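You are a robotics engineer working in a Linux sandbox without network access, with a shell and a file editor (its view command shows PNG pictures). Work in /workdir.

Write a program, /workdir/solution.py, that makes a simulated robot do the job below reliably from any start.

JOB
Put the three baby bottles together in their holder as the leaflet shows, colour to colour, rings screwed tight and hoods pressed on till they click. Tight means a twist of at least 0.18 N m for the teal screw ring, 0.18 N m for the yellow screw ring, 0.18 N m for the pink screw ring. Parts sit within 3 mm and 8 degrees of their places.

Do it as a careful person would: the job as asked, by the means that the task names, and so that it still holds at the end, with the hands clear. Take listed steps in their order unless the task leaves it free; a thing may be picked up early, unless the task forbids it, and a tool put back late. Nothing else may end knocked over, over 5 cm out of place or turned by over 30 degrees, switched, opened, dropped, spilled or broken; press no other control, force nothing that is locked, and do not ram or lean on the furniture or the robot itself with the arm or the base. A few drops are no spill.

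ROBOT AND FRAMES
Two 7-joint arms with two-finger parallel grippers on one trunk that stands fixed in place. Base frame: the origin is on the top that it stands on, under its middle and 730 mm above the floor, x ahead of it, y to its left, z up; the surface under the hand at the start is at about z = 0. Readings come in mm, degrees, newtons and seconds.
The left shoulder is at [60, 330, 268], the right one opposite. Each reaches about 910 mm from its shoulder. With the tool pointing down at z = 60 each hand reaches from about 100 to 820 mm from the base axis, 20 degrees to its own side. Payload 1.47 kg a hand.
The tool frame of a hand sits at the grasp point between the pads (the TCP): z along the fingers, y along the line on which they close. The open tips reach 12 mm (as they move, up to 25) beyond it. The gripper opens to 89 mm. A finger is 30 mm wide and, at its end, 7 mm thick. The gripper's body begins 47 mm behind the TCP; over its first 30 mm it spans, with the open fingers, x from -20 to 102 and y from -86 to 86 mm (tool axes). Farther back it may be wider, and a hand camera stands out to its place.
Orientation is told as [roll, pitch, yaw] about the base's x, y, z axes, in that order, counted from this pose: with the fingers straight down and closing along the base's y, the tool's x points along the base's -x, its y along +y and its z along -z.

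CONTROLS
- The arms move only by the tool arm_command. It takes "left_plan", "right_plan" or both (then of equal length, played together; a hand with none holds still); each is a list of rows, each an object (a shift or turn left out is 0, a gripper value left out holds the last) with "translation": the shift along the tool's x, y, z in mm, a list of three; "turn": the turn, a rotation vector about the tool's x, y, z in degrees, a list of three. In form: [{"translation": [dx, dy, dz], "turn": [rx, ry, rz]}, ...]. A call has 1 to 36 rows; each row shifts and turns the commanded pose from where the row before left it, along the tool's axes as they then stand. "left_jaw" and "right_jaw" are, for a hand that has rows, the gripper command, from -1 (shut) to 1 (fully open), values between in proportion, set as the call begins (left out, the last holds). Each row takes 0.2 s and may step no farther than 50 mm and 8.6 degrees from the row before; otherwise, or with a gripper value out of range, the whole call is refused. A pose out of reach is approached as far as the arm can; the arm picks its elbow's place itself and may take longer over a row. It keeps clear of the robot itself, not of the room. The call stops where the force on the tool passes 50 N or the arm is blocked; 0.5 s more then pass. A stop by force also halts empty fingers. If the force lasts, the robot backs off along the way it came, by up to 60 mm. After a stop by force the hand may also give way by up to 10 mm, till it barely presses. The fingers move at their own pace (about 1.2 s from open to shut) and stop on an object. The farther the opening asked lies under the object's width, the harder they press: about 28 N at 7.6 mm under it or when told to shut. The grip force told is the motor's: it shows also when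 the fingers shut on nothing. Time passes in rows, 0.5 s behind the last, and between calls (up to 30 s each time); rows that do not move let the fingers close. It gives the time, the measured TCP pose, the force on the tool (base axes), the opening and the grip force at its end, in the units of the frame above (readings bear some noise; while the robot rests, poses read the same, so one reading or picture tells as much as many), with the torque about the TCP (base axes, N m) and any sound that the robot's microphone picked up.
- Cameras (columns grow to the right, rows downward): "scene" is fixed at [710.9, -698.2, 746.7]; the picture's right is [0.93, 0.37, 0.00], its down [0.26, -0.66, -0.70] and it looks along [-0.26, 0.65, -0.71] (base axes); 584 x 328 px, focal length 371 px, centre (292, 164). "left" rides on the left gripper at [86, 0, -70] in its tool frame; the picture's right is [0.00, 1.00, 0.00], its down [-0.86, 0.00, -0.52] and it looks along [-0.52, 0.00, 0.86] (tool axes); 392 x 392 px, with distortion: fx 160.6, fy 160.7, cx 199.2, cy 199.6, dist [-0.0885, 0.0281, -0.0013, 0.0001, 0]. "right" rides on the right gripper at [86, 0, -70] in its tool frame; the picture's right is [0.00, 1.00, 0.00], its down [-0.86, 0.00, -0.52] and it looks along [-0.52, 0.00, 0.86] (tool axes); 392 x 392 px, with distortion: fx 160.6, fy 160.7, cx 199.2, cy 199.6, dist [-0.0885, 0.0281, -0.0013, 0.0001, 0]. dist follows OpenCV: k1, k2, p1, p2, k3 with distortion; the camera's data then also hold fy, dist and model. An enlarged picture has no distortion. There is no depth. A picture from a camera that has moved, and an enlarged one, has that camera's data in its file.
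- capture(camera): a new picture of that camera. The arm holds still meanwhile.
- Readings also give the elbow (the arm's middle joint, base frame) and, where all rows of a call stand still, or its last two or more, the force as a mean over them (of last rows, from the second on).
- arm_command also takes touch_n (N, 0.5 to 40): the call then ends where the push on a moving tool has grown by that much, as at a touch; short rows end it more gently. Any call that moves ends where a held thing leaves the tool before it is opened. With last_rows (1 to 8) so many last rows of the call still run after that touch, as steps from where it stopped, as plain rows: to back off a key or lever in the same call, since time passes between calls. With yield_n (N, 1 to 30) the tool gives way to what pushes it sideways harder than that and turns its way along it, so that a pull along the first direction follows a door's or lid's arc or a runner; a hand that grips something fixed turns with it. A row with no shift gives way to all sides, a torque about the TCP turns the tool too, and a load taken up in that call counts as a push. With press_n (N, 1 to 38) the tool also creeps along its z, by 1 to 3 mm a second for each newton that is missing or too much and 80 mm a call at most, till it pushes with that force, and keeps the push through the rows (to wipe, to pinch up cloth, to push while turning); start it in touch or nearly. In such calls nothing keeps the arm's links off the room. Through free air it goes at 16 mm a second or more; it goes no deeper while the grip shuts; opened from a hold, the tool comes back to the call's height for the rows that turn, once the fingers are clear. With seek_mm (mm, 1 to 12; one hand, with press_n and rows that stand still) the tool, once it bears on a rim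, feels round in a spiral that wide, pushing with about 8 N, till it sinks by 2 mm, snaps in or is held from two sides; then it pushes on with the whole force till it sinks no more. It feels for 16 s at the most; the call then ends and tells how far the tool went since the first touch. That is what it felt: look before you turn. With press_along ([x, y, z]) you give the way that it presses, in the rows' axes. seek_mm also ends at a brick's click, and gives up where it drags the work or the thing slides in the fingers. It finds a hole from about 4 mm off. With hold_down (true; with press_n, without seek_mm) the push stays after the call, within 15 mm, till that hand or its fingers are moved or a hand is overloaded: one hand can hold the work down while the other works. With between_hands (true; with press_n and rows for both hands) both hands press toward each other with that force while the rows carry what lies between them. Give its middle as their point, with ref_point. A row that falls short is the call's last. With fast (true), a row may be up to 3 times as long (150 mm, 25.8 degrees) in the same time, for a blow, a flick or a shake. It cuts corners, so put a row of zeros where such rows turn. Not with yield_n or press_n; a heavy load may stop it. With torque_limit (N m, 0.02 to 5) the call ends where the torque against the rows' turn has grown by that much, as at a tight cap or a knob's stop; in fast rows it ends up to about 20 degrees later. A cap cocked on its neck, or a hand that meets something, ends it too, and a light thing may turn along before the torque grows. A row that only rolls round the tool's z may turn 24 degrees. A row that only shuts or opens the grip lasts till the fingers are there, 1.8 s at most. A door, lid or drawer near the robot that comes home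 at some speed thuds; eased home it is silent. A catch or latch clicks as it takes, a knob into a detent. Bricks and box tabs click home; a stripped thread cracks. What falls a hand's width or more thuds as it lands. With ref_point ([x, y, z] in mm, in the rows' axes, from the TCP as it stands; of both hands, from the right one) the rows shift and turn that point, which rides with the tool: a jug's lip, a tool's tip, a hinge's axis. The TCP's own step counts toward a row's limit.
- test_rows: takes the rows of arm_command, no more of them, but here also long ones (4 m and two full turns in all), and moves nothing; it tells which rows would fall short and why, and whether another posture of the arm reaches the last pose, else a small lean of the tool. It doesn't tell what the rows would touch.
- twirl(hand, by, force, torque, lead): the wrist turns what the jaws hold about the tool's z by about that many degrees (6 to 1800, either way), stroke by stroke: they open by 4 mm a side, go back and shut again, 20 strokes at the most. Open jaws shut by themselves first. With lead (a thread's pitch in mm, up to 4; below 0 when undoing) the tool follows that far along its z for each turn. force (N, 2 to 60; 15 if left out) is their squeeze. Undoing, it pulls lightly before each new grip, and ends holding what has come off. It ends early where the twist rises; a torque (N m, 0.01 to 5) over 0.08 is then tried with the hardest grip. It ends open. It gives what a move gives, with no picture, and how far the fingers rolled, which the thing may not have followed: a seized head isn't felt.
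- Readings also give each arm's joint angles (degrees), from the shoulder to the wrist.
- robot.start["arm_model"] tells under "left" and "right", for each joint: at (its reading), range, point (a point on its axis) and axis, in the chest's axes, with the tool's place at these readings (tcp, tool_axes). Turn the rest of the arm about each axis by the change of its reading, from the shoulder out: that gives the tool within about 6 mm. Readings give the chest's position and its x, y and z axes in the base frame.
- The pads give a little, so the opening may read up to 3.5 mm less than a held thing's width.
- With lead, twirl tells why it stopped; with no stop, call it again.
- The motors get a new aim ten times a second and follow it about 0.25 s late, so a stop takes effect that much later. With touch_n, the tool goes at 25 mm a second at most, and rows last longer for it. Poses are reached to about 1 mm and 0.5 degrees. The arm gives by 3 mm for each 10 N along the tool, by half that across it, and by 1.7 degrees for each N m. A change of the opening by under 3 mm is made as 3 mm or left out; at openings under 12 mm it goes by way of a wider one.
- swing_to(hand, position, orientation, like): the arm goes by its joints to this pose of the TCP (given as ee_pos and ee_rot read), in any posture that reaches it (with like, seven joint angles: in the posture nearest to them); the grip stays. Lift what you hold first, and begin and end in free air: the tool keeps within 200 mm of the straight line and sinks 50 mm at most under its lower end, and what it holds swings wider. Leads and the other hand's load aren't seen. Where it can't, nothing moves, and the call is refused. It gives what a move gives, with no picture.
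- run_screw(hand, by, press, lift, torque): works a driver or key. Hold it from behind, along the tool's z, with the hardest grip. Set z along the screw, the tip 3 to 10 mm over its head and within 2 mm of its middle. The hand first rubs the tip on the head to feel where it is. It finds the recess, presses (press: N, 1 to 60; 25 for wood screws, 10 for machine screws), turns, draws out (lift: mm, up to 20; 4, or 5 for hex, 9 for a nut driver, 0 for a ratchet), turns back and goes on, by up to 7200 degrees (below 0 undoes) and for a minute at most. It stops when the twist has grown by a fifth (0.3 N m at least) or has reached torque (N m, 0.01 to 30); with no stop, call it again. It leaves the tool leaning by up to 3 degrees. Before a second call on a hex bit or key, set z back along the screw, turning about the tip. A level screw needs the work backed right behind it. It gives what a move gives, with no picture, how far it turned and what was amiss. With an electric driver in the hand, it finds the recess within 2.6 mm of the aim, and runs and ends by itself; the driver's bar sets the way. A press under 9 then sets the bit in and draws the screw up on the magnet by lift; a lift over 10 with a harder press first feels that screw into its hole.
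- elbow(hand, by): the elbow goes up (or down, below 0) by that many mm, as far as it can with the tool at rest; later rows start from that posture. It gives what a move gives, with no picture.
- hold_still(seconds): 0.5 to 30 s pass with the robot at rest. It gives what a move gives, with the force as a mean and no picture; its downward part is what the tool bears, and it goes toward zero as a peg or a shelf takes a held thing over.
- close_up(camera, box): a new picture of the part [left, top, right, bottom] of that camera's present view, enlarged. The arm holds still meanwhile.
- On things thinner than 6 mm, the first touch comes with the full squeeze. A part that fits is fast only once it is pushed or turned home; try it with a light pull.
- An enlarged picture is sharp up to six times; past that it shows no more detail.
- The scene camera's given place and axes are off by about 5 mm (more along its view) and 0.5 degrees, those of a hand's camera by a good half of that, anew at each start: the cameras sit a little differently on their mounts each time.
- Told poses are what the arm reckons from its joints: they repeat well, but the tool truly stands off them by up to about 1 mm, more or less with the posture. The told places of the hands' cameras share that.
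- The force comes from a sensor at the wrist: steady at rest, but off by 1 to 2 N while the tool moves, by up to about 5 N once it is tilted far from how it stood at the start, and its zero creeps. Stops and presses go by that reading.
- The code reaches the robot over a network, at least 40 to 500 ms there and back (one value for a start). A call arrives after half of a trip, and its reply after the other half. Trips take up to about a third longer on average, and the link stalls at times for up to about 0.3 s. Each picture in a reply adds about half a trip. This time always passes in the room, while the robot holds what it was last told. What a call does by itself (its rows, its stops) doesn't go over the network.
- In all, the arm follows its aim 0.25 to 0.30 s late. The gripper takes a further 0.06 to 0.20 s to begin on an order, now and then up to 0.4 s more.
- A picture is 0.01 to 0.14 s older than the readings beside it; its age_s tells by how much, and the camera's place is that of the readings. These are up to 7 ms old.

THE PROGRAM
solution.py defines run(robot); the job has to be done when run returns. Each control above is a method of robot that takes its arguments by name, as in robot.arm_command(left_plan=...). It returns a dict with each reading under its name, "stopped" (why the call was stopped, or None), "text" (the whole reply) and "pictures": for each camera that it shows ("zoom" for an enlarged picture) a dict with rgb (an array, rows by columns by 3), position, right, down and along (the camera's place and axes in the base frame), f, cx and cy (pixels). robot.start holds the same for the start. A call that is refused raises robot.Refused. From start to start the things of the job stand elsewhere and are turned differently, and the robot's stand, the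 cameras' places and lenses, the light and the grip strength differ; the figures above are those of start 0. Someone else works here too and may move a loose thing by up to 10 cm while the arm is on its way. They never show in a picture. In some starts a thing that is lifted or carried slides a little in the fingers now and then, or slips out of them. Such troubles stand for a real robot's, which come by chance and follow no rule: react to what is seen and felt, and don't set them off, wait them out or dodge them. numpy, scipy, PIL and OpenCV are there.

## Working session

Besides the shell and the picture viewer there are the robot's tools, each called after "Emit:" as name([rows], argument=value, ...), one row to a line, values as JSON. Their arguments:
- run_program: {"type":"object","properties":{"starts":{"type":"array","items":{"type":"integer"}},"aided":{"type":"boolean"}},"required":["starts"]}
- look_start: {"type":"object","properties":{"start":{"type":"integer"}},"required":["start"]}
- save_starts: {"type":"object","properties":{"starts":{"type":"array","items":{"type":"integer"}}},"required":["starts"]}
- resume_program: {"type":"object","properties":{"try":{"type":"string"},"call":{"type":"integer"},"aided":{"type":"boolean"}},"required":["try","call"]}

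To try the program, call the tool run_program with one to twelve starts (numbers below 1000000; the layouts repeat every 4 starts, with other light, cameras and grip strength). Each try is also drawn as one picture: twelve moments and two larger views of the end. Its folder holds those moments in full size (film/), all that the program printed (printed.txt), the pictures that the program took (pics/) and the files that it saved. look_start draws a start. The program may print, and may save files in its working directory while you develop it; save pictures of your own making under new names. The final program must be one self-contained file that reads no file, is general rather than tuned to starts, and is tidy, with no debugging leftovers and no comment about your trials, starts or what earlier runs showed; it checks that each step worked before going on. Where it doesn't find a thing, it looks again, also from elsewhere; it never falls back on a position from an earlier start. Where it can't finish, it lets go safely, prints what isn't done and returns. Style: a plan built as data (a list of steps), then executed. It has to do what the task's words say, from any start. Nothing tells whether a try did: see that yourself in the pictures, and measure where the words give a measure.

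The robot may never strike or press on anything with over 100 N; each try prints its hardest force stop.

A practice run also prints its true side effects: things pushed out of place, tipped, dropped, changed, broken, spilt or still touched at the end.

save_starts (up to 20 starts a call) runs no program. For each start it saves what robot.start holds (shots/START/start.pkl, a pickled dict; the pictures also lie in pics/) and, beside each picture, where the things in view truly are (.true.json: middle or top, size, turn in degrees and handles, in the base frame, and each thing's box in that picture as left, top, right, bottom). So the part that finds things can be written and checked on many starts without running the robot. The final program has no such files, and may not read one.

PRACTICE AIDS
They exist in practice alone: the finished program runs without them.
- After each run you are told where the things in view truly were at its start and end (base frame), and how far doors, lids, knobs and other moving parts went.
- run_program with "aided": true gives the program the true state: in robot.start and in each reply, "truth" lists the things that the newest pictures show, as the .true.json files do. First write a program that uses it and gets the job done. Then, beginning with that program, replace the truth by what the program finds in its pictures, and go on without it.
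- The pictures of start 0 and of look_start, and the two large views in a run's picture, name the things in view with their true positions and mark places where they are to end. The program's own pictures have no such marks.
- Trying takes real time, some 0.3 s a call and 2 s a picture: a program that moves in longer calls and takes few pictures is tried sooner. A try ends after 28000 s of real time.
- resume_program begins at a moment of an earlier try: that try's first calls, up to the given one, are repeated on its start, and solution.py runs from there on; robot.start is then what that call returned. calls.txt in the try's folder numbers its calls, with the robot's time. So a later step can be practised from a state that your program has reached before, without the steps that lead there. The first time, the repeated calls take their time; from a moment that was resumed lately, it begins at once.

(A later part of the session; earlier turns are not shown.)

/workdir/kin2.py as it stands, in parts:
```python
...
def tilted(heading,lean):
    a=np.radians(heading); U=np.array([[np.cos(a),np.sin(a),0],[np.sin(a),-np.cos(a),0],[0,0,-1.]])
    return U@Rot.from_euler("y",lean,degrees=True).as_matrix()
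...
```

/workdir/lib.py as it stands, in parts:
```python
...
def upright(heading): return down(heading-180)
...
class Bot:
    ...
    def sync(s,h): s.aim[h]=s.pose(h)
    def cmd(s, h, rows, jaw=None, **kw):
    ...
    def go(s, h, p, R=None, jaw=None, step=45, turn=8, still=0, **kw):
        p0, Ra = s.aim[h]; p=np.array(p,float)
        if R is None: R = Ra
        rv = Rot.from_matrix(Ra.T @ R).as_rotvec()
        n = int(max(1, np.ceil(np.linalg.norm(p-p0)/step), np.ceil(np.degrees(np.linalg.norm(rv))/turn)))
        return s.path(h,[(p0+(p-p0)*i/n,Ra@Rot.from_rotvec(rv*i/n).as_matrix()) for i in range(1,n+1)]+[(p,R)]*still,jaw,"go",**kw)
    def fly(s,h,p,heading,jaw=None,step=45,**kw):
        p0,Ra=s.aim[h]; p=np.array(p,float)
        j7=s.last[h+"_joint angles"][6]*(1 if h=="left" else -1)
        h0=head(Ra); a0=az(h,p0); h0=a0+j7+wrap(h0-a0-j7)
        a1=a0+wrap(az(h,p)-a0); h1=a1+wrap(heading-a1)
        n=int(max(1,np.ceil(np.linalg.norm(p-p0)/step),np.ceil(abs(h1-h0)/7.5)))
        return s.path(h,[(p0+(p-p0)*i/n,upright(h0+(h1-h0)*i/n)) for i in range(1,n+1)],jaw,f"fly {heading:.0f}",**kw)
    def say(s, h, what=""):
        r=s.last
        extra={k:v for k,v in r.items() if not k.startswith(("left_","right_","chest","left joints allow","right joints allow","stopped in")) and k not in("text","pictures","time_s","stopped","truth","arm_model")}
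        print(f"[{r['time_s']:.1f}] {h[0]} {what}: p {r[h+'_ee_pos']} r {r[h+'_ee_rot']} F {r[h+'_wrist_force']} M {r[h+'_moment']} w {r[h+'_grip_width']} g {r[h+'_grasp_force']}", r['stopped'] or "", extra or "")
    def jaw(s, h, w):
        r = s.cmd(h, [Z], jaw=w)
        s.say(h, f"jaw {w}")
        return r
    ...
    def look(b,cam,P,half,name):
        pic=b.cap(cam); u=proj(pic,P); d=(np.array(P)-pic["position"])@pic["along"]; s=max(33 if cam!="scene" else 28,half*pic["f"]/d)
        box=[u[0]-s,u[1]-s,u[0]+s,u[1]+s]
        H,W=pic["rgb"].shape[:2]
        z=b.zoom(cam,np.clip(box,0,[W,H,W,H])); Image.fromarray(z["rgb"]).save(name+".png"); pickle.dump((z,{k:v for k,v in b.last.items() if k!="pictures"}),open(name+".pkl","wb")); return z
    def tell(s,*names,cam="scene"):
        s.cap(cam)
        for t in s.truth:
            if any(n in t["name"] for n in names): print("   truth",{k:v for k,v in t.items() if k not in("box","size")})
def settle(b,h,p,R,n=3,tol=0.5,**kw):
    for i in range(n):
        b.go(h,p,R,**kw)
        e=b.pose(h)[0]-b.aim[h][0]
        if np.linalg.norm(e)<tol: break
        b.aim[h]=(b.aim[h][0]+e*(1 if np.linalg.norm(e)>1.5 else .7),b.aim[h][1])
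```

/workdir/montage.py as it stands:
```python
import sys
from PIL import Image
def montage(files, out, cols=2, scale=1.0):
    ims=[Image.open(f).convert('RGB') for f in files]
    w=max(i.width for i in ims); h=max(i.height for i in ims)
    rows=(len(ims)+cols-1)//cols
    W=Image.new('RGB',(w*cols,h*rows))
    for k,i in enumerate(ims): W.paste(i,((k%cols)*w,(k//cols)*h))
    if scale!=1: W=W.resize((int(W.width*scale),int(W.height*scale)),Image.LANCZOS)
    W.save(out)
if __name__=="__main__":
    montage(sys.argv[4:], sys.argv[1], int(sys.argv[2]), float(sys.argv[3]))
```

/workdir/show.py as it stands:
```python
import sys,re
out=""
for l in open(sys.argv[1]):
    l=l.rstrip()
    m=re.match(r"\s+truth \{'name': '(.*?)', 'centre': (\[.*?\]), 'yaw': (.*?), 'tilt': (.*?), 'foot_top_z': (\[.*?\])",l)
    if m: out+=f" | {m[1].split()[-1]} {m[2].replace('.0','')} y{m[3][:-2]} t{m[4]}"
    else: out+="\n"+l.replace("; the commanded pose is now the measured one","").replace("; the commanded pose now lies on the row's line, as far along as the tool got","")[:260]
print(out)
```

```bash
cd /workdir && python show.py runs/018_start1/printed.txt
```

```text
[192.9] l go [430.7  18.3 199.1]: p [430.4, 18.4, 199.5] r [0.1, -0.1, 179.9] F [0.5, 0.1, -0.1] M [0.0, 0.03, -0.01] w 62.3 g 0.1
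   J [18.7, 4.7, 21.8, 116.6, -1.9, 59.1, 41.4] [4.6, -15.7, 2.5, 127.9, 0.8, 67.7, 6.7] []
[194.5] l swing: p [461.9, 17.0, 288.3] r [0.0, -3.0, -168.0] F [0.2, 0.2, -0.3] M [-0.05, 0.02, 0.01] w 62.3 g 0.1
  want [35.   7.5  2.1 97.5  2.  76.9 48.6]
   J [34.7, 7.6, 2.4, 97.4, 2.0, 76.9, 48.5] [4.6, -15.7, 2.5, 127.9, 0.8, 67.7, 6.7] []
[196.9] r jaw 72: p [449.7, -280.4, 259.7] r [-0.1, 0.0, 179.9] F [-0.5, 0.1, 0.7] M [-0.01, -0.07, -0.01] w 71.8 g 0.1
[200.0] r swing: p [401.4, -82.6, 273.9] r [0.0, -30.2, -29.9] F [-0.6, 0.2, 0.4] M [0.0, -0.04, -0.01] w 71.8 g 0.0
  want [ 40.  -16.2   9.1 130.9 -30.6  62.5 -87.3]
   J [34.6, 7.6, 2.5, 97.4, 2.0, 76.9, 48.5] [39.3, -16.2, 9.8, 131.1, -30.7, 62.2, -87.3] []
[202.2] r swing: p [396.2, 17.6, 154.3] r [-0.3, -51.9, 0.1] F [-0.5, 0.2, 0.4] M [-0.01, -0.01, -0.06] w 71.8 g 0.1
  want [ 52.    1.1   7.4 139.9 -83.7  43.1 -52.5]
   J [34.6, 7.6, 2.5, 97.4, 2.0, 76.9, 48.5] [45.4, 1.2, 14.0, 139.8, -83.4, 43.4, -52.9] []
[205.7] r go [409.3  17.5  94. ]: p [409.9, 17.2, 93.4] r [0.2, -52.2, 0.1] F [-0.1, 0.0, 0.4] M [0.0, 0.03, -0.06] w 71.8 g 0.0
   J [34.6, 7.6, 2.5, 97.4, 2.0, 76.9, 48.5] [49.6, 11.7, 8.0, 137.5, -95.4, 43.1, -40.4] []
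[207.7] r go [421.3  17.5  74. ]: p [421.2, 17.4, 73.9] r [0.2, -52.2, 0.1] F [0.1, 0.3, 0.9] M [-0.01, 0.11, -0.06] w 71.8 g 0.1
   J [34.6, 7.6, 2.5, 97.4, 2.0, 76.9, 48.5] [48.9, 15.9, 7.2, 135.5, -99.2, 42.9, -37.3] []
[210.7] r jaw 44: p [421.0, 17.4, 74.2] r [0.2, -52.2, 0.1] F [-0.2, -0.3, 0.7] M [0.03, 0.03, -0.01] w 52.1 g 27.3 | holder [431, 17, 26] y91 t0 | bottle [433, 17, 63] y62 t0 | ring [433, 17, 112] y61 t0
[213.0] l go [431.5  17.  178. ]: p [431.8, 16.7, 178.3] r [0.0, -3.0, -168.1] F [0.4, 0.1, 0.3] M [-0.02, 0.04, 0.01] w 62.3 g 0.0
   J [35.4, 7.4, 3.9, 116.1, 2.1, 58.4, 50.1] [49.0, 15.8, 7.2, 135.5, -99.1, 42.9, -37.3] []
[215.6] l go [431.5  17.  138. ]: p [431.6, 17.0, 138.0] r [0.0, -3.0, -168.1] F [0.4, 0.3, -0.1] M [-0.06, 0.03, 0.01] w 62.3 g 0.1
   J [35.3, 10.6, 4.0, 119.2, 2.0, 52.1, 50.0] [49.0, 15.8, 7.2, 135.5, -99.1, 42.9, -37.3] []
[218.9] l jaw 30: p [431.6, 17.2, 138.4] r [0.0, -3.0, -168.1] F [0.3, 0.8, 0.2] M [0.0, 0.06, 0.02] w 46.4 g 27.8
[218.9] r : p [421.0, 17.3, 74.2] r [0.3, -52.2, 0.0] F [-0.1, -0.4, 1.2] M [0.06, 0.1, -0.01] w 52.1 g 27.6
[220.5] l go [431.5  17.  138. ]: p [431.6, 17.3, 138.4] r [-0.1, -3.0, -174.0] F [0.4, 0.8, -0.1] M [-0.06, 0.05, 0.05] w 46.4 g 28.1
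[220.5] r : p [421.0, 17.3, 74.2] r [0.3, -52.2, 0.0] F [0.0, -0.3, 0.9] M [0.04, 0.08, -0.07] w 52.1 g 27.2 | bottle [433, 17, 63] y62 t0 | ring [433, 17, 112] y55 t0
[222.9] l go [431.5  17.  138. ]: p [431.5, 17.4, 138.3] r [-0.1, -3.0, -180.0] F [0.5, 1.1, 0.0] M [-0.08, 0.01, 0.04] w 46.4 g 28.3
[222.9] r : p [421.0, 17.3, 74.2] r [0.3, -52.2, 0.0] F [-0.3, -0.6, 0.8] M [0.06, 0.03, -0.04] w 52.1 g 27.1 | bottle [433, 17, 63] y62 t0 | ring [433, 17, 111] y49 t0
[225.2] l go [431.5  17.  138. ]: p [431.6, 17.5, 138.3] r [0.0, -3.0, 174.1] F [0.2, 0.4, 0.0] M [-0.03, 0.03, 0.04] w 46.4 g 27.6
[225.2] r : p [421.0, 17.3, 74.2] r [0.2, -52.2, 0.0] F [-0.2, -0.2, 1.0] M [0.02, 0.07, -0.08] w 52.1 g 27.4 | bottle [433, 17, 63] y62 t0 | ring [433, 17, 111] y43 t0
[227.4] l go [431.5  17.  138. ]: p [431.6, 17.5, 138.3] r [-0.1, -3.0, 168.2] F [0.5, 0.8, 0.0] M [-0.06, 0.06, 0.03] w 46.4 g 27.4
[227.4] r : p [420.9, 17.3, 74.2] r [0.3, -52.2, 0.0] F [0.0, -0.6, 0.8] M [0.06, 0.06, -0.03] w 52.1 g 27.3 | bottle [433, 17, 63] y62 t0 | ring [433, 17, 111] y37 t0
   J [33.6, 11.0, 6.2, 118.4, 0.2, 53.3, 27.8] [49.0, 15.8, 7.2, 135.6, -99.1, 42.9, -37.2] []
[229.7] l jaw 60: p [431.4, 17.3, 138.2] r [-0.1, -3.0, 168.2] F [0.4, 0.0, -0.1] M [-0.01, 0.05, 0.02] w 60.4 g 0.0
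[231.5] l go [431.5  17.  138. ]: p [431.5, 16.8, 138.2] r [0.0, -2.9, -167.9] F [0.3, 0.1, 0.1] M [-0.02, 0.03, 0.01] w 60.4 g 0.0
[233.3] l jaw 30: p [431.4, 17.0, 138.2] r [-0.1, -3.0, -168.0] F [0.2, 1.0, 0.7] M [0.0, 0.06, 0.03] w 46.7 g 27.8
[234.9] l go [431.5  17.  138. ]: p [431.3, 17.0, 138.1] r [-0.1, -2.9, -173.8] F [0.5, 1.0, 0.3] M [-0.05, 0.05, 0.05] w 46.7 g 28.2
[234.9] r : p [421.0, 17.3, 74.2] r [0.3, -52.2, 0.0] F [-0.1, -1.2, 0.9] M [0.09, 0.05, 0.0] w 52.1 g 27.0 | bottle [433, 17, 63] y62 t0 | ring [433, 17, 111] y32 t0
[237.2] l go [431.5  17.  138. ]: p [431.3, 17.2, 138.1] r [-0.1, -3.0, -179.8] F [0.1, 0.8, 0.2] M [-0.02, 0.0, 0.03] w 46.7 g 27.5
[237.2] r : p [421.0, 17.3, 74.2] r [0.3, -52.2, 0.0] F [-0.2, -0.9, 0.9] M [0.07, 0.05, -0.04] w 52.1 g 27.1 | bottle [433, 17, 63] y62 t0 | ring [433, 17, 111] y26 t0
[239.4] l go [431.5  17.  138. ]: p [431.3, 17.4, 138.0] r [-0.1, -3.0, 174.1] F [0.3, 0.7, -0.2] M [-0.05, 0.04, 0.03] w 46.7 g 27.6
[239.4] r : p [421.0, 17.3, 74.2] r [0.3, -52.2, 0.0] F [-0.2, -0.8, 1.1] M [0.07, 0.07, -0.03] w 52.1 g 27.3 | bottle [433, 17, 63] y62 t0 | ring [433, 17, 111] y19 t0
[241.7] l go [431.5  17.  138. ]: p [431.3, 17.5, 138.0] r [-0.1, -2.9, 168.3] F [0.6, 1.0, 0.1] M [-0.09, 0.06, 0.04] w 46.7 g 28.2
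[241.7] r : p [421.0, 17.3, 74.2] r [0.3, -52.2, 0.0] F [-0.2, -0.6, 0.8] M [0.05, 0.04, -0.06] w 52.1 g 26.3 | bottle [433, 17, 63] y62 t0 | ring [433, 17, 111] y14 t0
   J [33.3, 11.0, 6.6, 118.5, 0.0, 53.2, 28.0] [49.0, 15.8, 7.2, 135.5, -99.1, 42.9, -37.2] []
[244.0] l jaw 60: p [431.2, 17.2, 138.0] r [-0.1, -2.9, 167.8] F [0.2, 0.3, 0.0] M [-0.06, 0.02, 0.0] w 60.0 g 0.0
[245.8] l go [431.5  17.  138. ]: p [431.1, 16.8, 138.1] r [-0.1, -3.0, -168.0] F [0.0, 0.4, -0.2] M [-0.06, -0.01, 0.03] w 60.0 g 0.1
[247.6] l jaw 30: p [431.4, 17.1, 138.2] r [-0.2, -3.0, -168.1] F [-0.1, 0.7, 0.3] M [-0.01, -0.01, 0.02] w 47.1 g 27.6
[249.2] l go [431.5  17.  138. ]: p [431.3, 17.1, 138.2] r [-0.2, -3.0, -173.7] F [0.6, 0.8, -0.1] M [-0.05, 0.05, 0.04] w 47.1 g 28.3
[249.2] r : p [421.0, 17.3, 74.2] r [0.2, -52.2, 0.0] F [-0.4, -0.7, 1.2] M [0.06, 0.06, -0.03] w 52.1 g 27.1 | bottle [433, 17, 63] y62 t0 | ring [433, 17, 111] y8 t0
[251.5] l go [431.5  17.  138. ]: p [431.3, 17.3, 138.1] r [-0.2, -3.0, -179.9] F [-0.2, 0.7, 0.1] M [-0.07, -0.03, 0.04] w 47.1 g 28.6
[251.5] r : p [421.0, 17.3, 74.2] r [0.2, -52.2, 0.0] F [0.0, -0.3, 1.2] M [0.02, 0.1, -0.07] w 52.1 g 26.8 | bottle [433, 17, 63] y62 t0 | ring [433, 17, 111] y2 t0
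[253.8] l go [431.5  17.  138. ]: p [431.2, 17.1, 138.1] r [-0.2, -3.0, 174.2] F [0.4, 0.5, 0.2] M [-0.04, 0.02, 0.09] w 47.1 g 27.8
[253.8] r : p [421.0, 17.3, 74.2] r [0.2, -52.2, -0.1] F [-0.3, -0.7, 1.1] M [0.06, 0.06, -0.08] w 52.1 g 27.2 | bottle [433, 17, 63] y62 t0 | ring [433, 17, 111] y-4 t0
[256.1] l go [431.5  17.  138. ]: p [431.2, 17.1, 138.0] r [-0.2, -2.9, 168.3] F [0.5, 0.5, -0.2] M [-0.02, 0.01, 0.16] w 47.1 g 28.0
[256.1] r : p [421.0, 17.3, 74.2] r [0.2, -52.2, -0.2] F [-0.5, -0.6, 1.1] M [0.05, 0.04, -0.17] w 52.1 g 26.9 | bottle [433, 17, 63] y62 t0 | ring [433, 17, 111] y-10 t0
   J [32.9, 11.0, 7.0, 118.5, -0.1, 53.3, 28.1] [49.0, 15.9, 7.2, 135.5, -98.8, 43.1, -37.3] []
[258.3] l jaw 60: p [431.1, 17.1, 138.0] r [-0.2, -2.9, 168.3] F [0.2, 0.1, -0.3] M [-0.01, 0.01, 0.01] w 60.0 g 0.1
[259.9] l go [431.5  17.  138. ]: p [431.3, 16.3, 138.0] r [-0.2, -2.9, -167.8] F [0.0, 0.1, -0.2] M [-0.02, -0.02, 0.02] w 60.0 g 0.1
[261.7] l jaw 30: p [431.0, 17.1, 138.0] r [-0.2, -3.0, -167.9] F [0.0, 0.6, 0.2] M [-0.03, 0.02, 0.02] w 46.7 g 27.8
[263.3] l go [431.5  17.  138. ]: p [431.0, 17.2, 138.0] r [-0.2, -3.0, -173.4] F [0.1, 0.2, 0.4] M [0.0, 0.04, 0.25] w 46.7 g 27.7
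[263.3] r : p [421.0, 17.3, 74.2] r [0.2, -52.2, -0.3] F [-0.2, -0.3, 1.0] M [0.05, 0.04, -0.23] w 52.1 g 27.7 | bottle [433, 17, 63] y62 t0 | ring [433, 17, 111] y-15 t0
[265.6] l go [431.5  17.  138. ]: p [431.0, 17.3, 138.0] r [-0.2, -3.0, -179.4] F [0.3, 0.5, 0.1] M [-0.05, 0.07, 0.3] w 46.7 g 27.8
[265.6] r : p [421.0, 17.3, 74.2] r [0.3, -52.2, -0.4] F [-0.2, -0.2, 1.2] M [0.05, 0.06, -0.3] w 52.1 g 26.9 | bottle [433, 17, 63] y62 t0 | ring [433, 17, 111] y-21 t0
[267.9] l go [431.5  17.  138. ]: p [431.0, 17.4, 137.9] r [-0.2, -3.0, 174.5] F [0.5, 0.8, 0.0] M [-0.07, 0.05, 0.33] w 46.7 g 27.7
[267.9] r : p [421.0, 17.2, 74.2] r [0.3, -52.2, -0.5] F [-0.6, -0.5, 1.3] M [0.06, 0.02, -0.33] w 52.1 g 27.2 | bottle [433, 17, 63] y62 t0 | ring [433, 17, 111] y-27 t0
[270.2] l go [431.5  17.  138. ]: p [430.9, 17.5, 137.9] r [-0.2, -3.0, 168.7] F [-0.1, 0.9, 0.3] M [-0.01, 0.0, 0.22] w 46.0 g 27.9
[270.2] r : p [421.0, 17.1, 74.2] r [0.3, -52.2, -0.3] F [-0.4, -1.1, 1.2] M [0.06, 0.03, -0.23] w 52.1 g 26.8 | bottle [433, 17, 63] y62 t0 | ring [433, 17, 111] y-29 t0
   J [32.7, 11.0, 7.3, 118.4, -0.2, 53.3, 28.6] [49.0, 15.9, 7.2, 135.5, -98.7, 43.1, -37.3] []
[272.2] l jaw 60: p [431.5, 16.6, 137.9] r [-0.2, -3.0, 168.1] F [0.0, 0.3, 0.0] M [-0.04, -0.02, 0.01] w 60.0 g 0.1
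[274.2] l go [431.5  17.  138. ]: p [431.2, 16.6, 138.1] r [0.0, -2.8, -167.9] F [0.3, 0.3, 0.2] M [-0.05, 0.03, 0.02] w 60.0 g 0.1
[276.0] l jaw 30: p [431.1, 17.2, 138.0] r [0.0, -2.8, -168.0] F [0.3, 0.8, 0.5] M [-0.06, 0.05, 0.03] w 46.4 g 27.4
[277.8] l go [431.5  17.  138. ]: p [431.5, 17.0, 138.0] r [0.0, -2.8, -172.6] F [0.9, -0.1, -0.1] M [-0.07, -0.01, 0.72] w 46.7 g 27.9
[277.8] r : p [420.9, 17.2, 74.2] r [0.2, -52.3, -1.1] F [-1.0, 1.3, 1.1] M [-0.01, -0.04, -0.78] w 52.1 g 26.8 | bottle [433, 17, 63] y61 t0 | ring [433, 17, 111] y-30 t0
[280.0] l go [431.5  17.  138. ]: p [431.0, 17.0, 137.9] r [-0.1, -2.9, -178.9] F [-0.4, 0.6, 0.2] M [-0.04, 0.02, 0.58] w 47.1 g 27.9
[280.0] r : p [421.0, 17.1, 74.2] r [0.2, -52.2, -0.9] F [-0.3, 0.2, 1.4] M [0.0, 0.05, -0.63] w 52.1 g 27.4 | bottle [433, 17, 63] y61 t0 | ring [433, 17, 111] y-30 t0
[282.3] l go [431.5  17.  138. ]: p [431.2, 17.2, 138.0] r [-0.1, -2.9, 174.6] F [0.1, 0.9, 0.5] M [-0.05, 0.05, 0.41] w 46.7 g 27.8
[282.3] r : p [421.0, 17.1, 74.2] r [0.2, -52.2, -0.6] F [-0.3, -0.5, 1.3] M [0.0, 0.0, -0.47] w 52.1 g 27.2 | bottle [433, 17, 63] y62 t0 | ring [433, 17, 111] y-29 t0
[284.6] l go [431.5  17.  138. ]: p [431.3, 17.5, 138.1] r [-0.1, -2.9, 168.2] F [0.5, 0.9, 0.6] M [-0.03, 0.04, 0.22] w 46.0 g 27.7
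[284.6] r : p [421.0, 17.2, 74.2] r [0.2, -52.2, -0.3] F [-0.4, -1.1, 1.2] M [0.06, 0.0, -0.23] w 52.1 g 27.1 | bottle [433, 17, 63] y62 t0 | ring [433, 17, 111] y-29 t0
   J [32.3, 11.0, 7.7, 118.5, -0.2, 53.2, 28.2] [49.0, 15.9, 7.2, 135.5, -98.7, 43.1, -37.3] []
[286.9] l jaw 60: p [431.2, 17.5, 138.0] r [-0.1, -2.9, 168.2] F [0.4, -0.1, 0.2] M [-0.01, 0.05, 0.01] w 60.0 g 0.1
[288.5] l go [431.5  17.  138. ]: p [431.6, 17.4, 138.1] r [-0.1, -2.9, -167.9] F [0.1, -0.1, -0.1] M [0.0, 0.0, 0.01] w 60.0 g 0.0
[290.3] l jaw 30: p [431.6, 17.3, 138.1] r [0.0, -2.9, -168.1] F [0.4, -0.5, 0.0] M [-0.03, 0.01, 0.01] w 46.4 g 28.1
```

```bash
cd /workdir && grep -c -i -E "sound|crack|click" runs/018_start1/printed.txt; ls runs/018_start1/pics | head; python montage.py pics/m.png 2 1.5 runs/018_start1/two.png $(ls runs/018_start1/pics/*_right.png | head -1)
```

```text
0
157_right.json
157_right.png
160_scene.json
160_scene.png
163_scene.json
163_scene.png
164_zoom.json
164_zoom.png
167_scene.json
167_scene.png
```

View /workdir/pics/m.png

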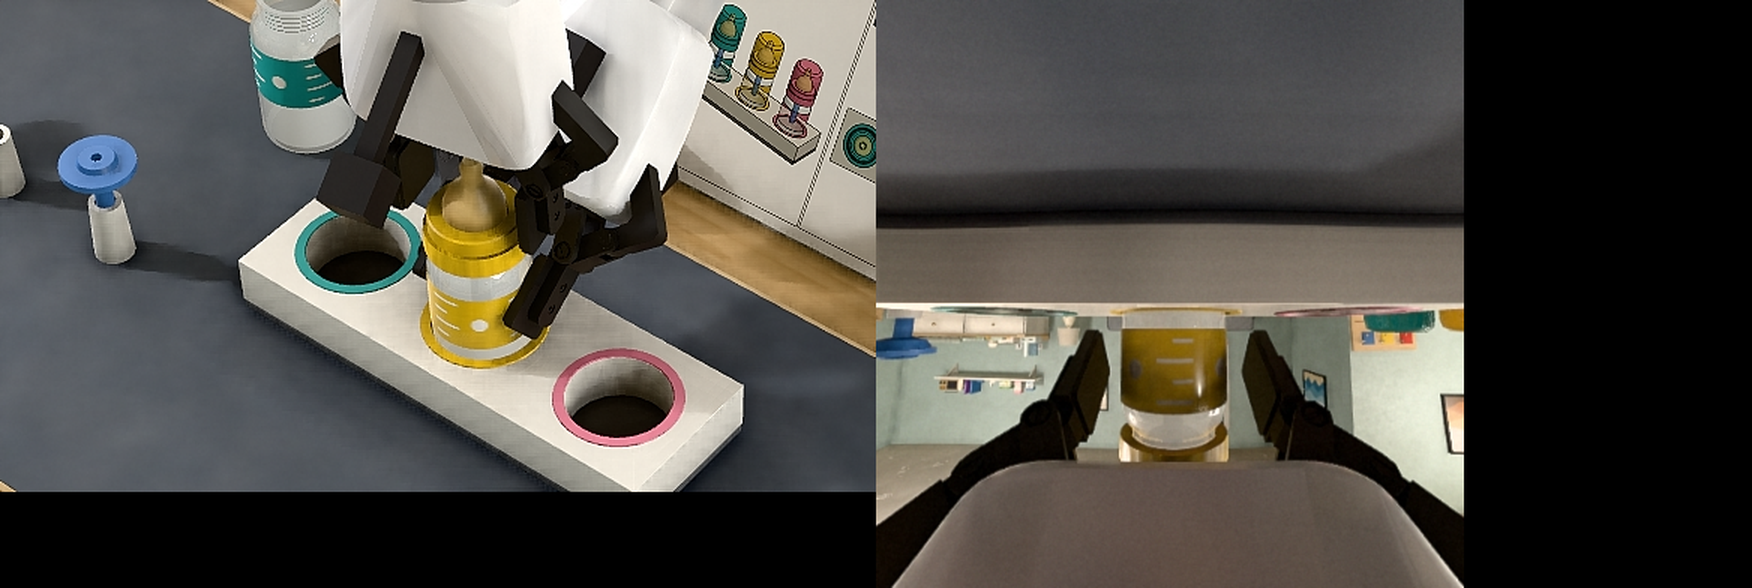

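```bash
cd /workdir && tail -2 runs/018_start1/calls.txt && cat > e12.py <<'EOF'
def J(b): print("   J",b.last["left_joint angles"],b.last["right_joint angles"],[l for l in b.last["text"].split("\n") if "reach" in l or "clear" in l or "robot" in l])
def run(robot):
    b = Bot(robot); h="left"; g="right"
    b.jaw(h,62); b.go(h,[431.5,17,280],upright(0))
    b.jaw(g,72); b.go(g,b.aim[g][0]+[-12,0,20]); b.go(g,b.aim[g][0]+[-13,0,100]); b.go(g,[400,-100,290],tilted(150,-30)); J(b); b.go(g,[450,-250,300],tilted(100,0)); J(b)
    b.fly(h,[528,318,130],0,jaw=70)
    settle(b,h,[528,318,56],upright(0),step=20)
    for w in (50,46,42,38): b.jaw(h,w)
    b.tell("yellow bottle hood")
    b.go(h,[528,318,230]); b.look(h,[528,318,210],45,"inhand")
    b.go(h,[432.7,17,230]); settle(b,h,[432.7,17,208],upright(0)); b.tell("yellow")
    b.go(h,[432.7,17,150],step=3,touch_n=4); b.tell("yellow"); b.look("scene",[431,17,120],80,"touch")
    for P in (8,14):
        b.cmd(h,[Z]*5,press_n=P); b.say(h,f"press {P}"); b.tell("yellow bottle hood"); print(b.last["text"][-300:])
    b.jaw(h,68); b.go(h,[432.7,17,230]); b.sync(h); b.jaw(h,0); settle(b,h,[432.7,17,200],upright(0))
    b.go(h,[432.7,17,175],step=3,touch_n=3); b.tell("yellow")
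    for i in range(12):
        r=b.go(h,b.aim[h][0]-[0,0,1.2],still=2); b.tell("yellow bottle hood")
        if r["left_wrist_force"][2]>42 or r["stopped"]: break
    b.look("scene",[431,17,120],80,"pressed")
    b.go(h,[432.7,17,230]); b.tell("yellow","holder")
EOF
cat lib.py kin2.py e12.py > solution.py
```

```text
185 288.5 s arm_command
186 290.3 s arm_command
```

Emit:
resume_program(try="runs/018_start1", call=185, aided=true)

```text
start 1: the program crashed; ended at 323 s after 17 calls; force stops 4, the hardest at 75 N; side effects: none; picture: runs/019_start1/film.png
truly, at the start (base frame, mm): bottle holder middle [431.0, 17.0, 26.0], turned 91.0 degrees; teal vented bottle middle [379.0, -283.0, 57.0], turned 91.0 degrees; vent tube middle [489.0, -197.0, 43.0], turned 91.0 degrees; bottle nipple middle [354.0, 232.0, 29.0], turned 91.0 degrees; yellow vented bottle middle [380.0, -368.0, 57.0], turned 91.0 degrees; vent tube middle [489.0, -282.0, 43.0], turned 91.0 degrees; bottle nipple middle [353.0, 317.0, 29.0], turned 91.0 degrees; pink vented bottle middle [379.0, -198.0, 57.0], turned 91.0 degrees; vent tube middle [490.0, -367.0, 43.0], turned 91.0 degrees; bottle nipple middle [352.0, 402.0, 29.0], turned 91.0 degrees; teal screw ring middle [437.0, 402.0, 20.0], turned 1.0 degrees; teal bottle hood middle [529.0, 233.0, 33.0], turned 1.0 degrees; yellow screw ring middle [439.0, 232.0, 20.0], turned 1.0 degrees; yellow bottle hood middle [528.0, 318.0, 33.0], turned 1.0 degrees; pink screw ring middle [438.0, 317.0, 20.0], turned 1.0 degrees; pink bottle hood middle [527.0, 403.0, 33.0], turned 1.0 degrees
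truly, at the end (base frame, mm): bottle holder middle [431.0, 17.0, 26.0], turned 91.0 degrees; teal vented bottle middle [352.0, -182.0, 57.0], turned 129.0 degrees; vent tube middle [489.0, -197.0, 43.0], turned 91.0 degrees; bottle nipple middle [433.0, 17.0, 135.0], turned 68.0 degrees; yellow vented bottle middle [433.0, 17.0, 63.0], turned 62.0 degrees; bottle nipple middle [353.0, 317.0, 29.0], turned 91.0 degrees; pink vented bottle middle [282.0, -58.0, 26.0], turned -178.0 degrees; vent tube middle [490.0, -367.0, 43.0], turned 91.0 degrees; bottle nipple middle [352.0, 402.0, 29.0], turned 91.0 degrees; teal screw ring middle [437.0, 402.0, 20.0], turned 1.0 degrees; teal bottle hood middle [529.0, 233.0, 33.0], turned 1.0 degrees; yellow screw ring middle [433.0, 17.0, 111.0], turned -28.0 degrees; yellow bottle hood middle [528.0, 318.0, 33.0], turned 1.0 degrees; pink screw ring middle [438.0, 317.0, 20.0], turned 1.0 degrees; pink bottle hood middle [527.0, 403.0, 33.0], turned 1.0 degrees; grey project board middle [471.0, 18.0, 23.0], turned 91.0 degrees
, 174.5] F [0.3, -4.5, -0.2] M [0.0, 0.08, 0.06] w 85.9 g 0.7 stopped in row 5 (left hand): the force on the tool passed its limit at 61 N (the readings are from after the stop) (hand on the other arm); the commanded pose is now the measured one {'stops so far': '3, the hardest at 75 N'}
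[306.1] l jaw 50: p [428.7, 15.9, 285.7] r [11.4, 2.6, 173.9] F [-5.2, -16.9, 9.2] M [-0.61, 0.24, 0.12] w 53.6 g 11.1  {'stops so far': '3, the hardest at 75 N'}
[308.0] l jaw 46: p [428.3, 15.0, 286.2] r [11.7, 2.5, 174.1] F [-5.6, -18.3, 10.4] M [-0.65, 0.3, 0.14] w 50.2 g 11.3  {'stops so far': '3, the hardest at 75 N'}
[314.0] l jaw 42: p [428.2, 14.0, 286.7] r [11.7, 2.4, 173.7] F [-6.4, -19.9, 11.2] M [-0.65, 0.25, 0.18] w 46.7 g 12.2  {'stops so far': '3, the hardest at 75 N'}
[320.0] l jaw 38: p [427.7, 13.3, 287.8] r [12.2, 2.5, 173.9] F [-6.1, -20.7, 11.4] M [-0.82, 0.43, 0.1] w 42.9 g 12.8  {'stops so far': '3, the hardest at 75 N'}
   truth {'name': 'yellow bottle hood', 'centre': [528.0, 318.0, 33.0], 'yaw': 1.0, 'tilt': 0, 'foot_top_z': [9.0, 57.0]}
[322.0] l go [528. 318. 230.]: p [426.8, 26.5, 288.6] r [14.3, 2.6, 172.4] F [-1.1, -4.9, -0.1] M [-0.13, 0.03, 0.06] w 40.3 g 1.4 stopped in row 3 (left hand): the force on the tool passed its limit at 60 N (the readings are from after the stop) (hand on the other arm); the commanded pose is now the measured one {'stops so far': '4, the hardest at 75 N'}
Traceback (most recent call last):
  File "solution.py", line 171, in run
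    b.go(h,[528,318,230]); b.look(h,[528,318,210],45,"inhand")
                           ~~~~~~^^^^^^^^^^^^^^^^^^^^^^^^^^^^^
  File "solution.py", line 74, in look
    z=b.zoom(cam,np.clip(box,0,[W,H,W,H])); Image.fromarray(z["rgb"]).save(name+".png"); pickle.dump((z,{k:v for k,v in b.last.items() if k!="pictures"}),open(name+".pkl","wb")); return z
  File "solution.py", line 69, in zoom
    return s.r.close_up(camera=cam, box=[float(b) for b in box])["pictures"]["zoom"]
           ~~~~~~~~~~~~^^^^^^^^^^^^^^^^^^^^^^^^^^^^^^^^^^^^^^^^^
Refused: the box must be [left, top, right, bottom]
```

```bash
cd /workdir && python show.py runs/019_start1/printed.txt
```

```text
[290.2] l jaw 62: p [431.7, 17.5, 138.0] r [-0.1, -2.9, -168.1] F [0.2, 0.0, -0.1] M [-0.01, 0.0, 0.01] w 62.7 g 0.1
[292.0] l go [431.5  17.  280. ]: p [430.6, 16.8, 279.7] r [0.0, -0.3, -179.9] F [0.2, 0.4, -0.5] M [-0.07, 0.01, 0.01] w 62.7 g 0.1
[293.6] r jaw 72: p [421.1, 17.3, 74.1] r [0.2, -52.2, 0.1] F [-0.6, 0.1, 0.7] M [0.0, 0.01, -0.05] w 71.8 g 0.1
[294.8] r go [409.   17.4  94.2]: p [408.9, 17.1, 93.5] r [0.2, -52.2, 0.2] F [-0.7, -0.4, 0.5] M [0.04, -0.03, 0.0] w 71.8 g 0.0
[296.4] r go [396.   17.4 194.2]: p [395.7, 17.3, 193.6] r [0.2, -52.1, 0.2] F [-0.7, -0.1, 0.6] M [0.02, -0.03, -0.04] w 71.8 g 0.0
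[298.9] r go [ 400. -100.  290.]: p [389.5, -79.3, 280.6] r [-2.8, -29.7, -24.0] F [-6.7, 43.2, -21.5] M [-1.17, 0.44, 1.38] w 77.5 g 16.8
   J [33.3, 0.8, 7.9, 104.5, 3.1, 70.6, 40.2] [48.8, -17.2, 2.7, 130.8, -31.9, 65.1, -90.5] []
[300.1] r go [ 450. -250.  300.]: p [388.9, -78.3, 282.6] r [-1.7, -28.7, -24.0] F [-0.4, 5.0, 1.2] M [-0.02, -0.12, 0.09] w 70.3 g 3.6 stopped in row 2 (left hand): the force on the tool passed its limit at 60 N (the readings are from after the stop) (hand on
   J [33.2, 0.2, 7.7, 105.4, 4.8, 69.3, 39.3] [49.0, -18.0, 2.1, 131.1, -30.9, 64.3, -91.5] []
[301.7] l fly 0 [528. 318. 130.]: p [429.7, 8.4, 291.8] r [8.9, 1.5, 176.7] F [-1.7, -4.6, -1.8] M [-0.06, -0.02, 0.03] w 78.7 g 0.2 stopped in row 3 (left hand): the force on the tool passed its limit at 75 N (the readings are from after the stop) (hand on th
[303.5] l go [528. 318.  56.]: p [431.4, 23.6, 277.6] r [10.7, 2.3, 174.5] F [0.3, -4.5, -0.2] M [0.0, 0.08, 0.06] w 85.9 g 0.7 stopped in row 5 (left hand): the force on the tool passed its limit at 61 N (the readings are from after the stop) (hand on the oth
[306.1] l jaw 50: p [428.7, 15.9, 285.7] r [11.4, 2.6, 173.9] F [-5.2, -16.9, 9.2] M [-0.61, 0.24, 0.12] w 53.6 g 11.1  {'stops so far': '3, the hardest at 75 N'}
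[308.0] l jaw 46: p [428.3, 15.0, 286.2] r [11.7, 2.5, 174.1] F [-5.6, -18.3, 10.4] M [-0.65, 0.3, 0.14] w 50.2 g 11.3  {'stops so far': '3, the hardest at 75 N'}
[314.0] l jaw 42: p [428.2, 14.0, 286.7] r [11.7, 2.4, 173.7] F [-6.4, -19.9, 11.2] M [-0.65, 0.25, 0.18] w 46.7 g 12.2  {'stops so far': '3, the hardest at 75 N'}
[320.0] l jaw 38: p [427.7, 13.3, 287.8] r [12.2, 2.5, 173.9] F [-6.1, -20.7, 11.4] M [-0.82, 0.43, 0.1] w 42.9 g 12.8  {'stops so far': '3, the hardest at 75 N'} | hood [528, 318, 33] y1 t0
[322.0] l go [528. 318. 230.]: p [426.8, 26.5, 288.6] r [14.3, 2.6, 172.4] F [-1.1, -4.9, -0.1] M [-0.13, 0.03, 0.06] w 40.3 g 1.4 stopped in row 3 (left hand): the force on the tool passed its limit at 60 N (the readings are from after the stop) (hand on the 
Traceback (most recent call last):
  File "solution.py", line 171, in run
    b.go(h,[528,318,230]); b.look(h,[528,318,210],45,"inhand")
                           ~~~~~~^^^^^^^^^^^^^^^^^^^^^^^^^^^^^
  File "solution.py", line 74, in look
    z=b.zoom(cam,np.clip(box,0,[W,H,W,H])); Image.fromarray(z["rgb"]).save(name+".png"); pickle.dump((z,{k:v for k,v in b.last.items() if k!="pictures"}),open(name+".pkl","wb")); return z
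  File "solution.py", line 69, in zoom
    return s.r.close_up(camera=cam, box=[float(b) for b in box])["pictures"]["zoom"]
           ~~~~~~~~~~~~^^^^^^^^^^^^^^^^^^^^^^^^^^^^^^^^^^^^^^^^^
Refused: the box must be [left, top, right, bottom]
```

```bash
cd /workdir && sed -i 's|b.jaw(h,62); b.go(h,\[431.5,17,280\],upright(0))|b.jaw(h,62); b.go(h,[431.5,17,220],upright(0)); b.go(h,[528,318,220])|' e12.py && cat lib.py kin2.py e12.py > solution.py
```

```text
(no output)
```

Emit:
resume_program(try="runs/018_start1", call=185, aided=true)

```text
start 1: the program ran to its end; ended at 382 s after 68 calls; force stops 0; side effects: none; picture: runs/020_start1/film.png
truly, at the start (base frame, mm): bottle holder middle [431.0, 17.0, 26.0], turned 91.0 degrees; teal vented bottle middle [379.0, -283.0, 57.0], turned 91.0 degrees; vent tube middle [489.0, -197.0, 43.0], turned 91.0 degrees; bottle nipple middle [354.0, 232.0, 29.0], turned 91.0 degrees; yellow vented bottle middle [380.0, -368.0, 57.0], turned 91.0 degrees; vent tube middle [489.0, -282.0, 43.0], turned 91.0 degrees; bottle nipple middle [353.0, 317.0, 29.0], turned 91.0 degrees; pink vented bottle middle [379.0, -198.0, 57.0], turned 91.0 degrees; vent tube middle [490.0, -367.0, 43.0], turned 91.0 degrees; bottle nipple middle [352.0, 402.0, 29.0], turned 91.0 degrees; teal screw ring middle [437.0, 402.0, 20.0], turned 1.0 degrees; teal bottle hood middle [529.0, 233.0, 33.0], turned 1.0 degrees; yellow screw ring middle [439.0, 232.0, 20.0], turned 1.0 degrees; yellow bottle hood middle [528.0, 318.0, 33.0], turned 1.0 degrees; pink screw ring middle [438.0, 317.0, 20.0], turned 1.0 degrees; pink bottle hood middle [527.0, 403.0, 33.0], turned 1.0 degrees
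truly, at the end (base frame, mm): bottle holder middle [432.0, 17.0, 26.0], turned 91.0 degrees; teal vented bottle middle [352.0, -182.0, 57.0], turned 129.0 degrees; vent tube middle [489.0, -197.0, 43.0], turned 91.0 degrees; bottle nipple middle [433.0, 16.0, 135.0], turned 70.0 degrees; yellow vented bottle middle [433.0, 16.0, 63.0], turned 64.0 degrees; bottle nipple middle [353.0, 317.0, 29.0], turned 91.0 degrees; pink vented bottle middle [282.0, -58.0, 26.0], turned -178.0 degrees; vent tube middle [490.0, -367.0, 43.0], turned 91.0 degrees; bottle nipple middle [353.0, 402.0, 29.0], turned 91.0 degrees; teal screw ring middle [437.0, 402.0, 20.0], turned 1.0 degrees; teal bottle hood middle [529.0, 233.0, 33.0], turned 1.0 degrees; yellow screw ring middle [433.0, 16.0, 111.0], turned -27.0 degrees; yellow bottle hood middle [433.0, 16.0, 138.0], turned -3.0 degrees; pink screw ring middle [438.0, 317.0, 20.0], turned 1.0 degrees; pink bottle hood middle [527.0, 403.0, 33.0], turned 1.0 degrees; grey project board middle [471.0, 18.0, 23.0], turned 91.0 degrees
], 'yaw': -3.0, 'tilt': 0, 'foot_top_z': [113.0, 162.0]}
[364.5] l go [433.2  16.3 178.7]: p [434.0, 16.0, 185.4] r [0.2, 0.1, 179.9] F [-0.9, 0.6, 11.4] M [0.01, 0.09, 0.0] w 0.0 g 22.3  
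   truth {'name': 'yellow bottle hood', 'centre': [434.0, 15.0, 137.0], 'yaw': -3.0, 'tilt': 0, 'foot_top_z': [113.0, 162.0]}
[366.7] l go [433.2  16.3 177.5]: p [434.4, 15.2, 185.2] r [0.2, 0.1, 179.9] F [-1.5, 0.6, 12.6] M [-0.02, 0.16, 0.01] w 0.0 g 22.5  
   truth {'name': 'yellow bottle hood', 'centre': [434.0, 15.0, 137.0], 'yaw': -3.0, 'tilt': 1, 'foot_top_z': [113.0, 162.0]}
[369.0] l go [433.2  16.3 176.3]: p [434.5, 15.1, 185.2] r [0.3, 0.1, 179.9] F [-1.7, 1.5, 14.7] M [-0.02, 0.19, 0.01] w 0.0 g 22.1  
   truth {'name': 'yellow bottle hood', 'centre': [434.0, 15.0, 137.0], 'yaw': -3.0, 'tilt': 1, 'foot_top_z': [113.0, 162.0]}
[371.3] l go [433.2  16.3 175.1]: p [434.7, 14.8, 185.1] r [0.3, 0.1, 179.9] F [-2.1, 1.5, 16.2] M [0.01, 0.21, 0.01] w 0.0 g 21.8  
   truth {'name': 'yellow bottle hood', 'centre': [434.0, 14.0, 137.0], 'yaw': -3.0, 'tilt': 1, 'foot_top_z': [113.0, 162.0]}
[373.5] l go [433.2  16.3 173.9]: p [434.5, 15.0, 185.1] r [0.4, 0.2, 179.9] F [-2.0, 1.5, 17.4] M [-0.03, 0.19, 0.01] w 0.0 g 21.9  
   truth {'name': 'yellow bottle hood', 'centre': [434.0, 15.0, 137.0], 'yaw': -3.0, 'tilt': 1, 'foot_top_z': [113.0, 162.0]}
[375.8] l go [433.2  16.3 172.7]: p [434.6, 14.8, 185.0] r [0.4, 0.2, 179.9] F [-2.2, 1.7, 19.1] M [-0.01, 0.22, 0.0] w 0.0 g 22.1  
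   truth {'name': 'yellow bottle hood', 'centre': [434.0, 14.0, 137.0], 'yaw': -3.0, 'tilt': 1, 'foot_top_z': [113.0, 162.0]}
[378.1] l go [433.2  16.3 171.5]: p [435.0, 13.8, 184.8] r [0.5, 0.3, 179.8] F [-3.5, 1.5, 21.7] M [0.0, 0.21, 0.01] w 0.0 g 22.0  
   truth {'name': 'yellow bottle hood', 'centre': [435.0, 14.0, 137.0], 'yaw': -3.0, 'tilt': 2, 'foot_top_z': [112.0, 162.0]}
[381.6] l go [432.7  17.  230. ]: p [432.1, 17.8, 229.3] r [0.0, -0.1, 179.9] F [0.0, -0.1, 0.1] M [0.02, -0.02, 0.01] w 0.0 g 20.1  
   truth {'name': 'bottle holder', 'centre': [432.0, 17.0, 26.0], 'yaw': 91.0, 'tilt': 0, 'foot_top_z': [9.0, 43.0]}
   truth {'name': 'yellow vented bottle', 'centre': [433.0, 16.0, 63.0], 'yaw': 64.0, 'tilt': 0, 'foot_top_z': [15.0, 111.0]}
   truth {'name': 'yellow screw ring', 'centre': [433.0, 16.0, 111.0], 'yaw': -27.0, 'tilt': 0, 'foot_top_z': [100.0, 121.0]}
   truth {'name': 'yellow bottle hood', 'centre': [433.0, 16.0, 138.0], 'yaw': -3.0, 'tilt': 0, 'foot_top_z': [114.0, 162.0]}
```

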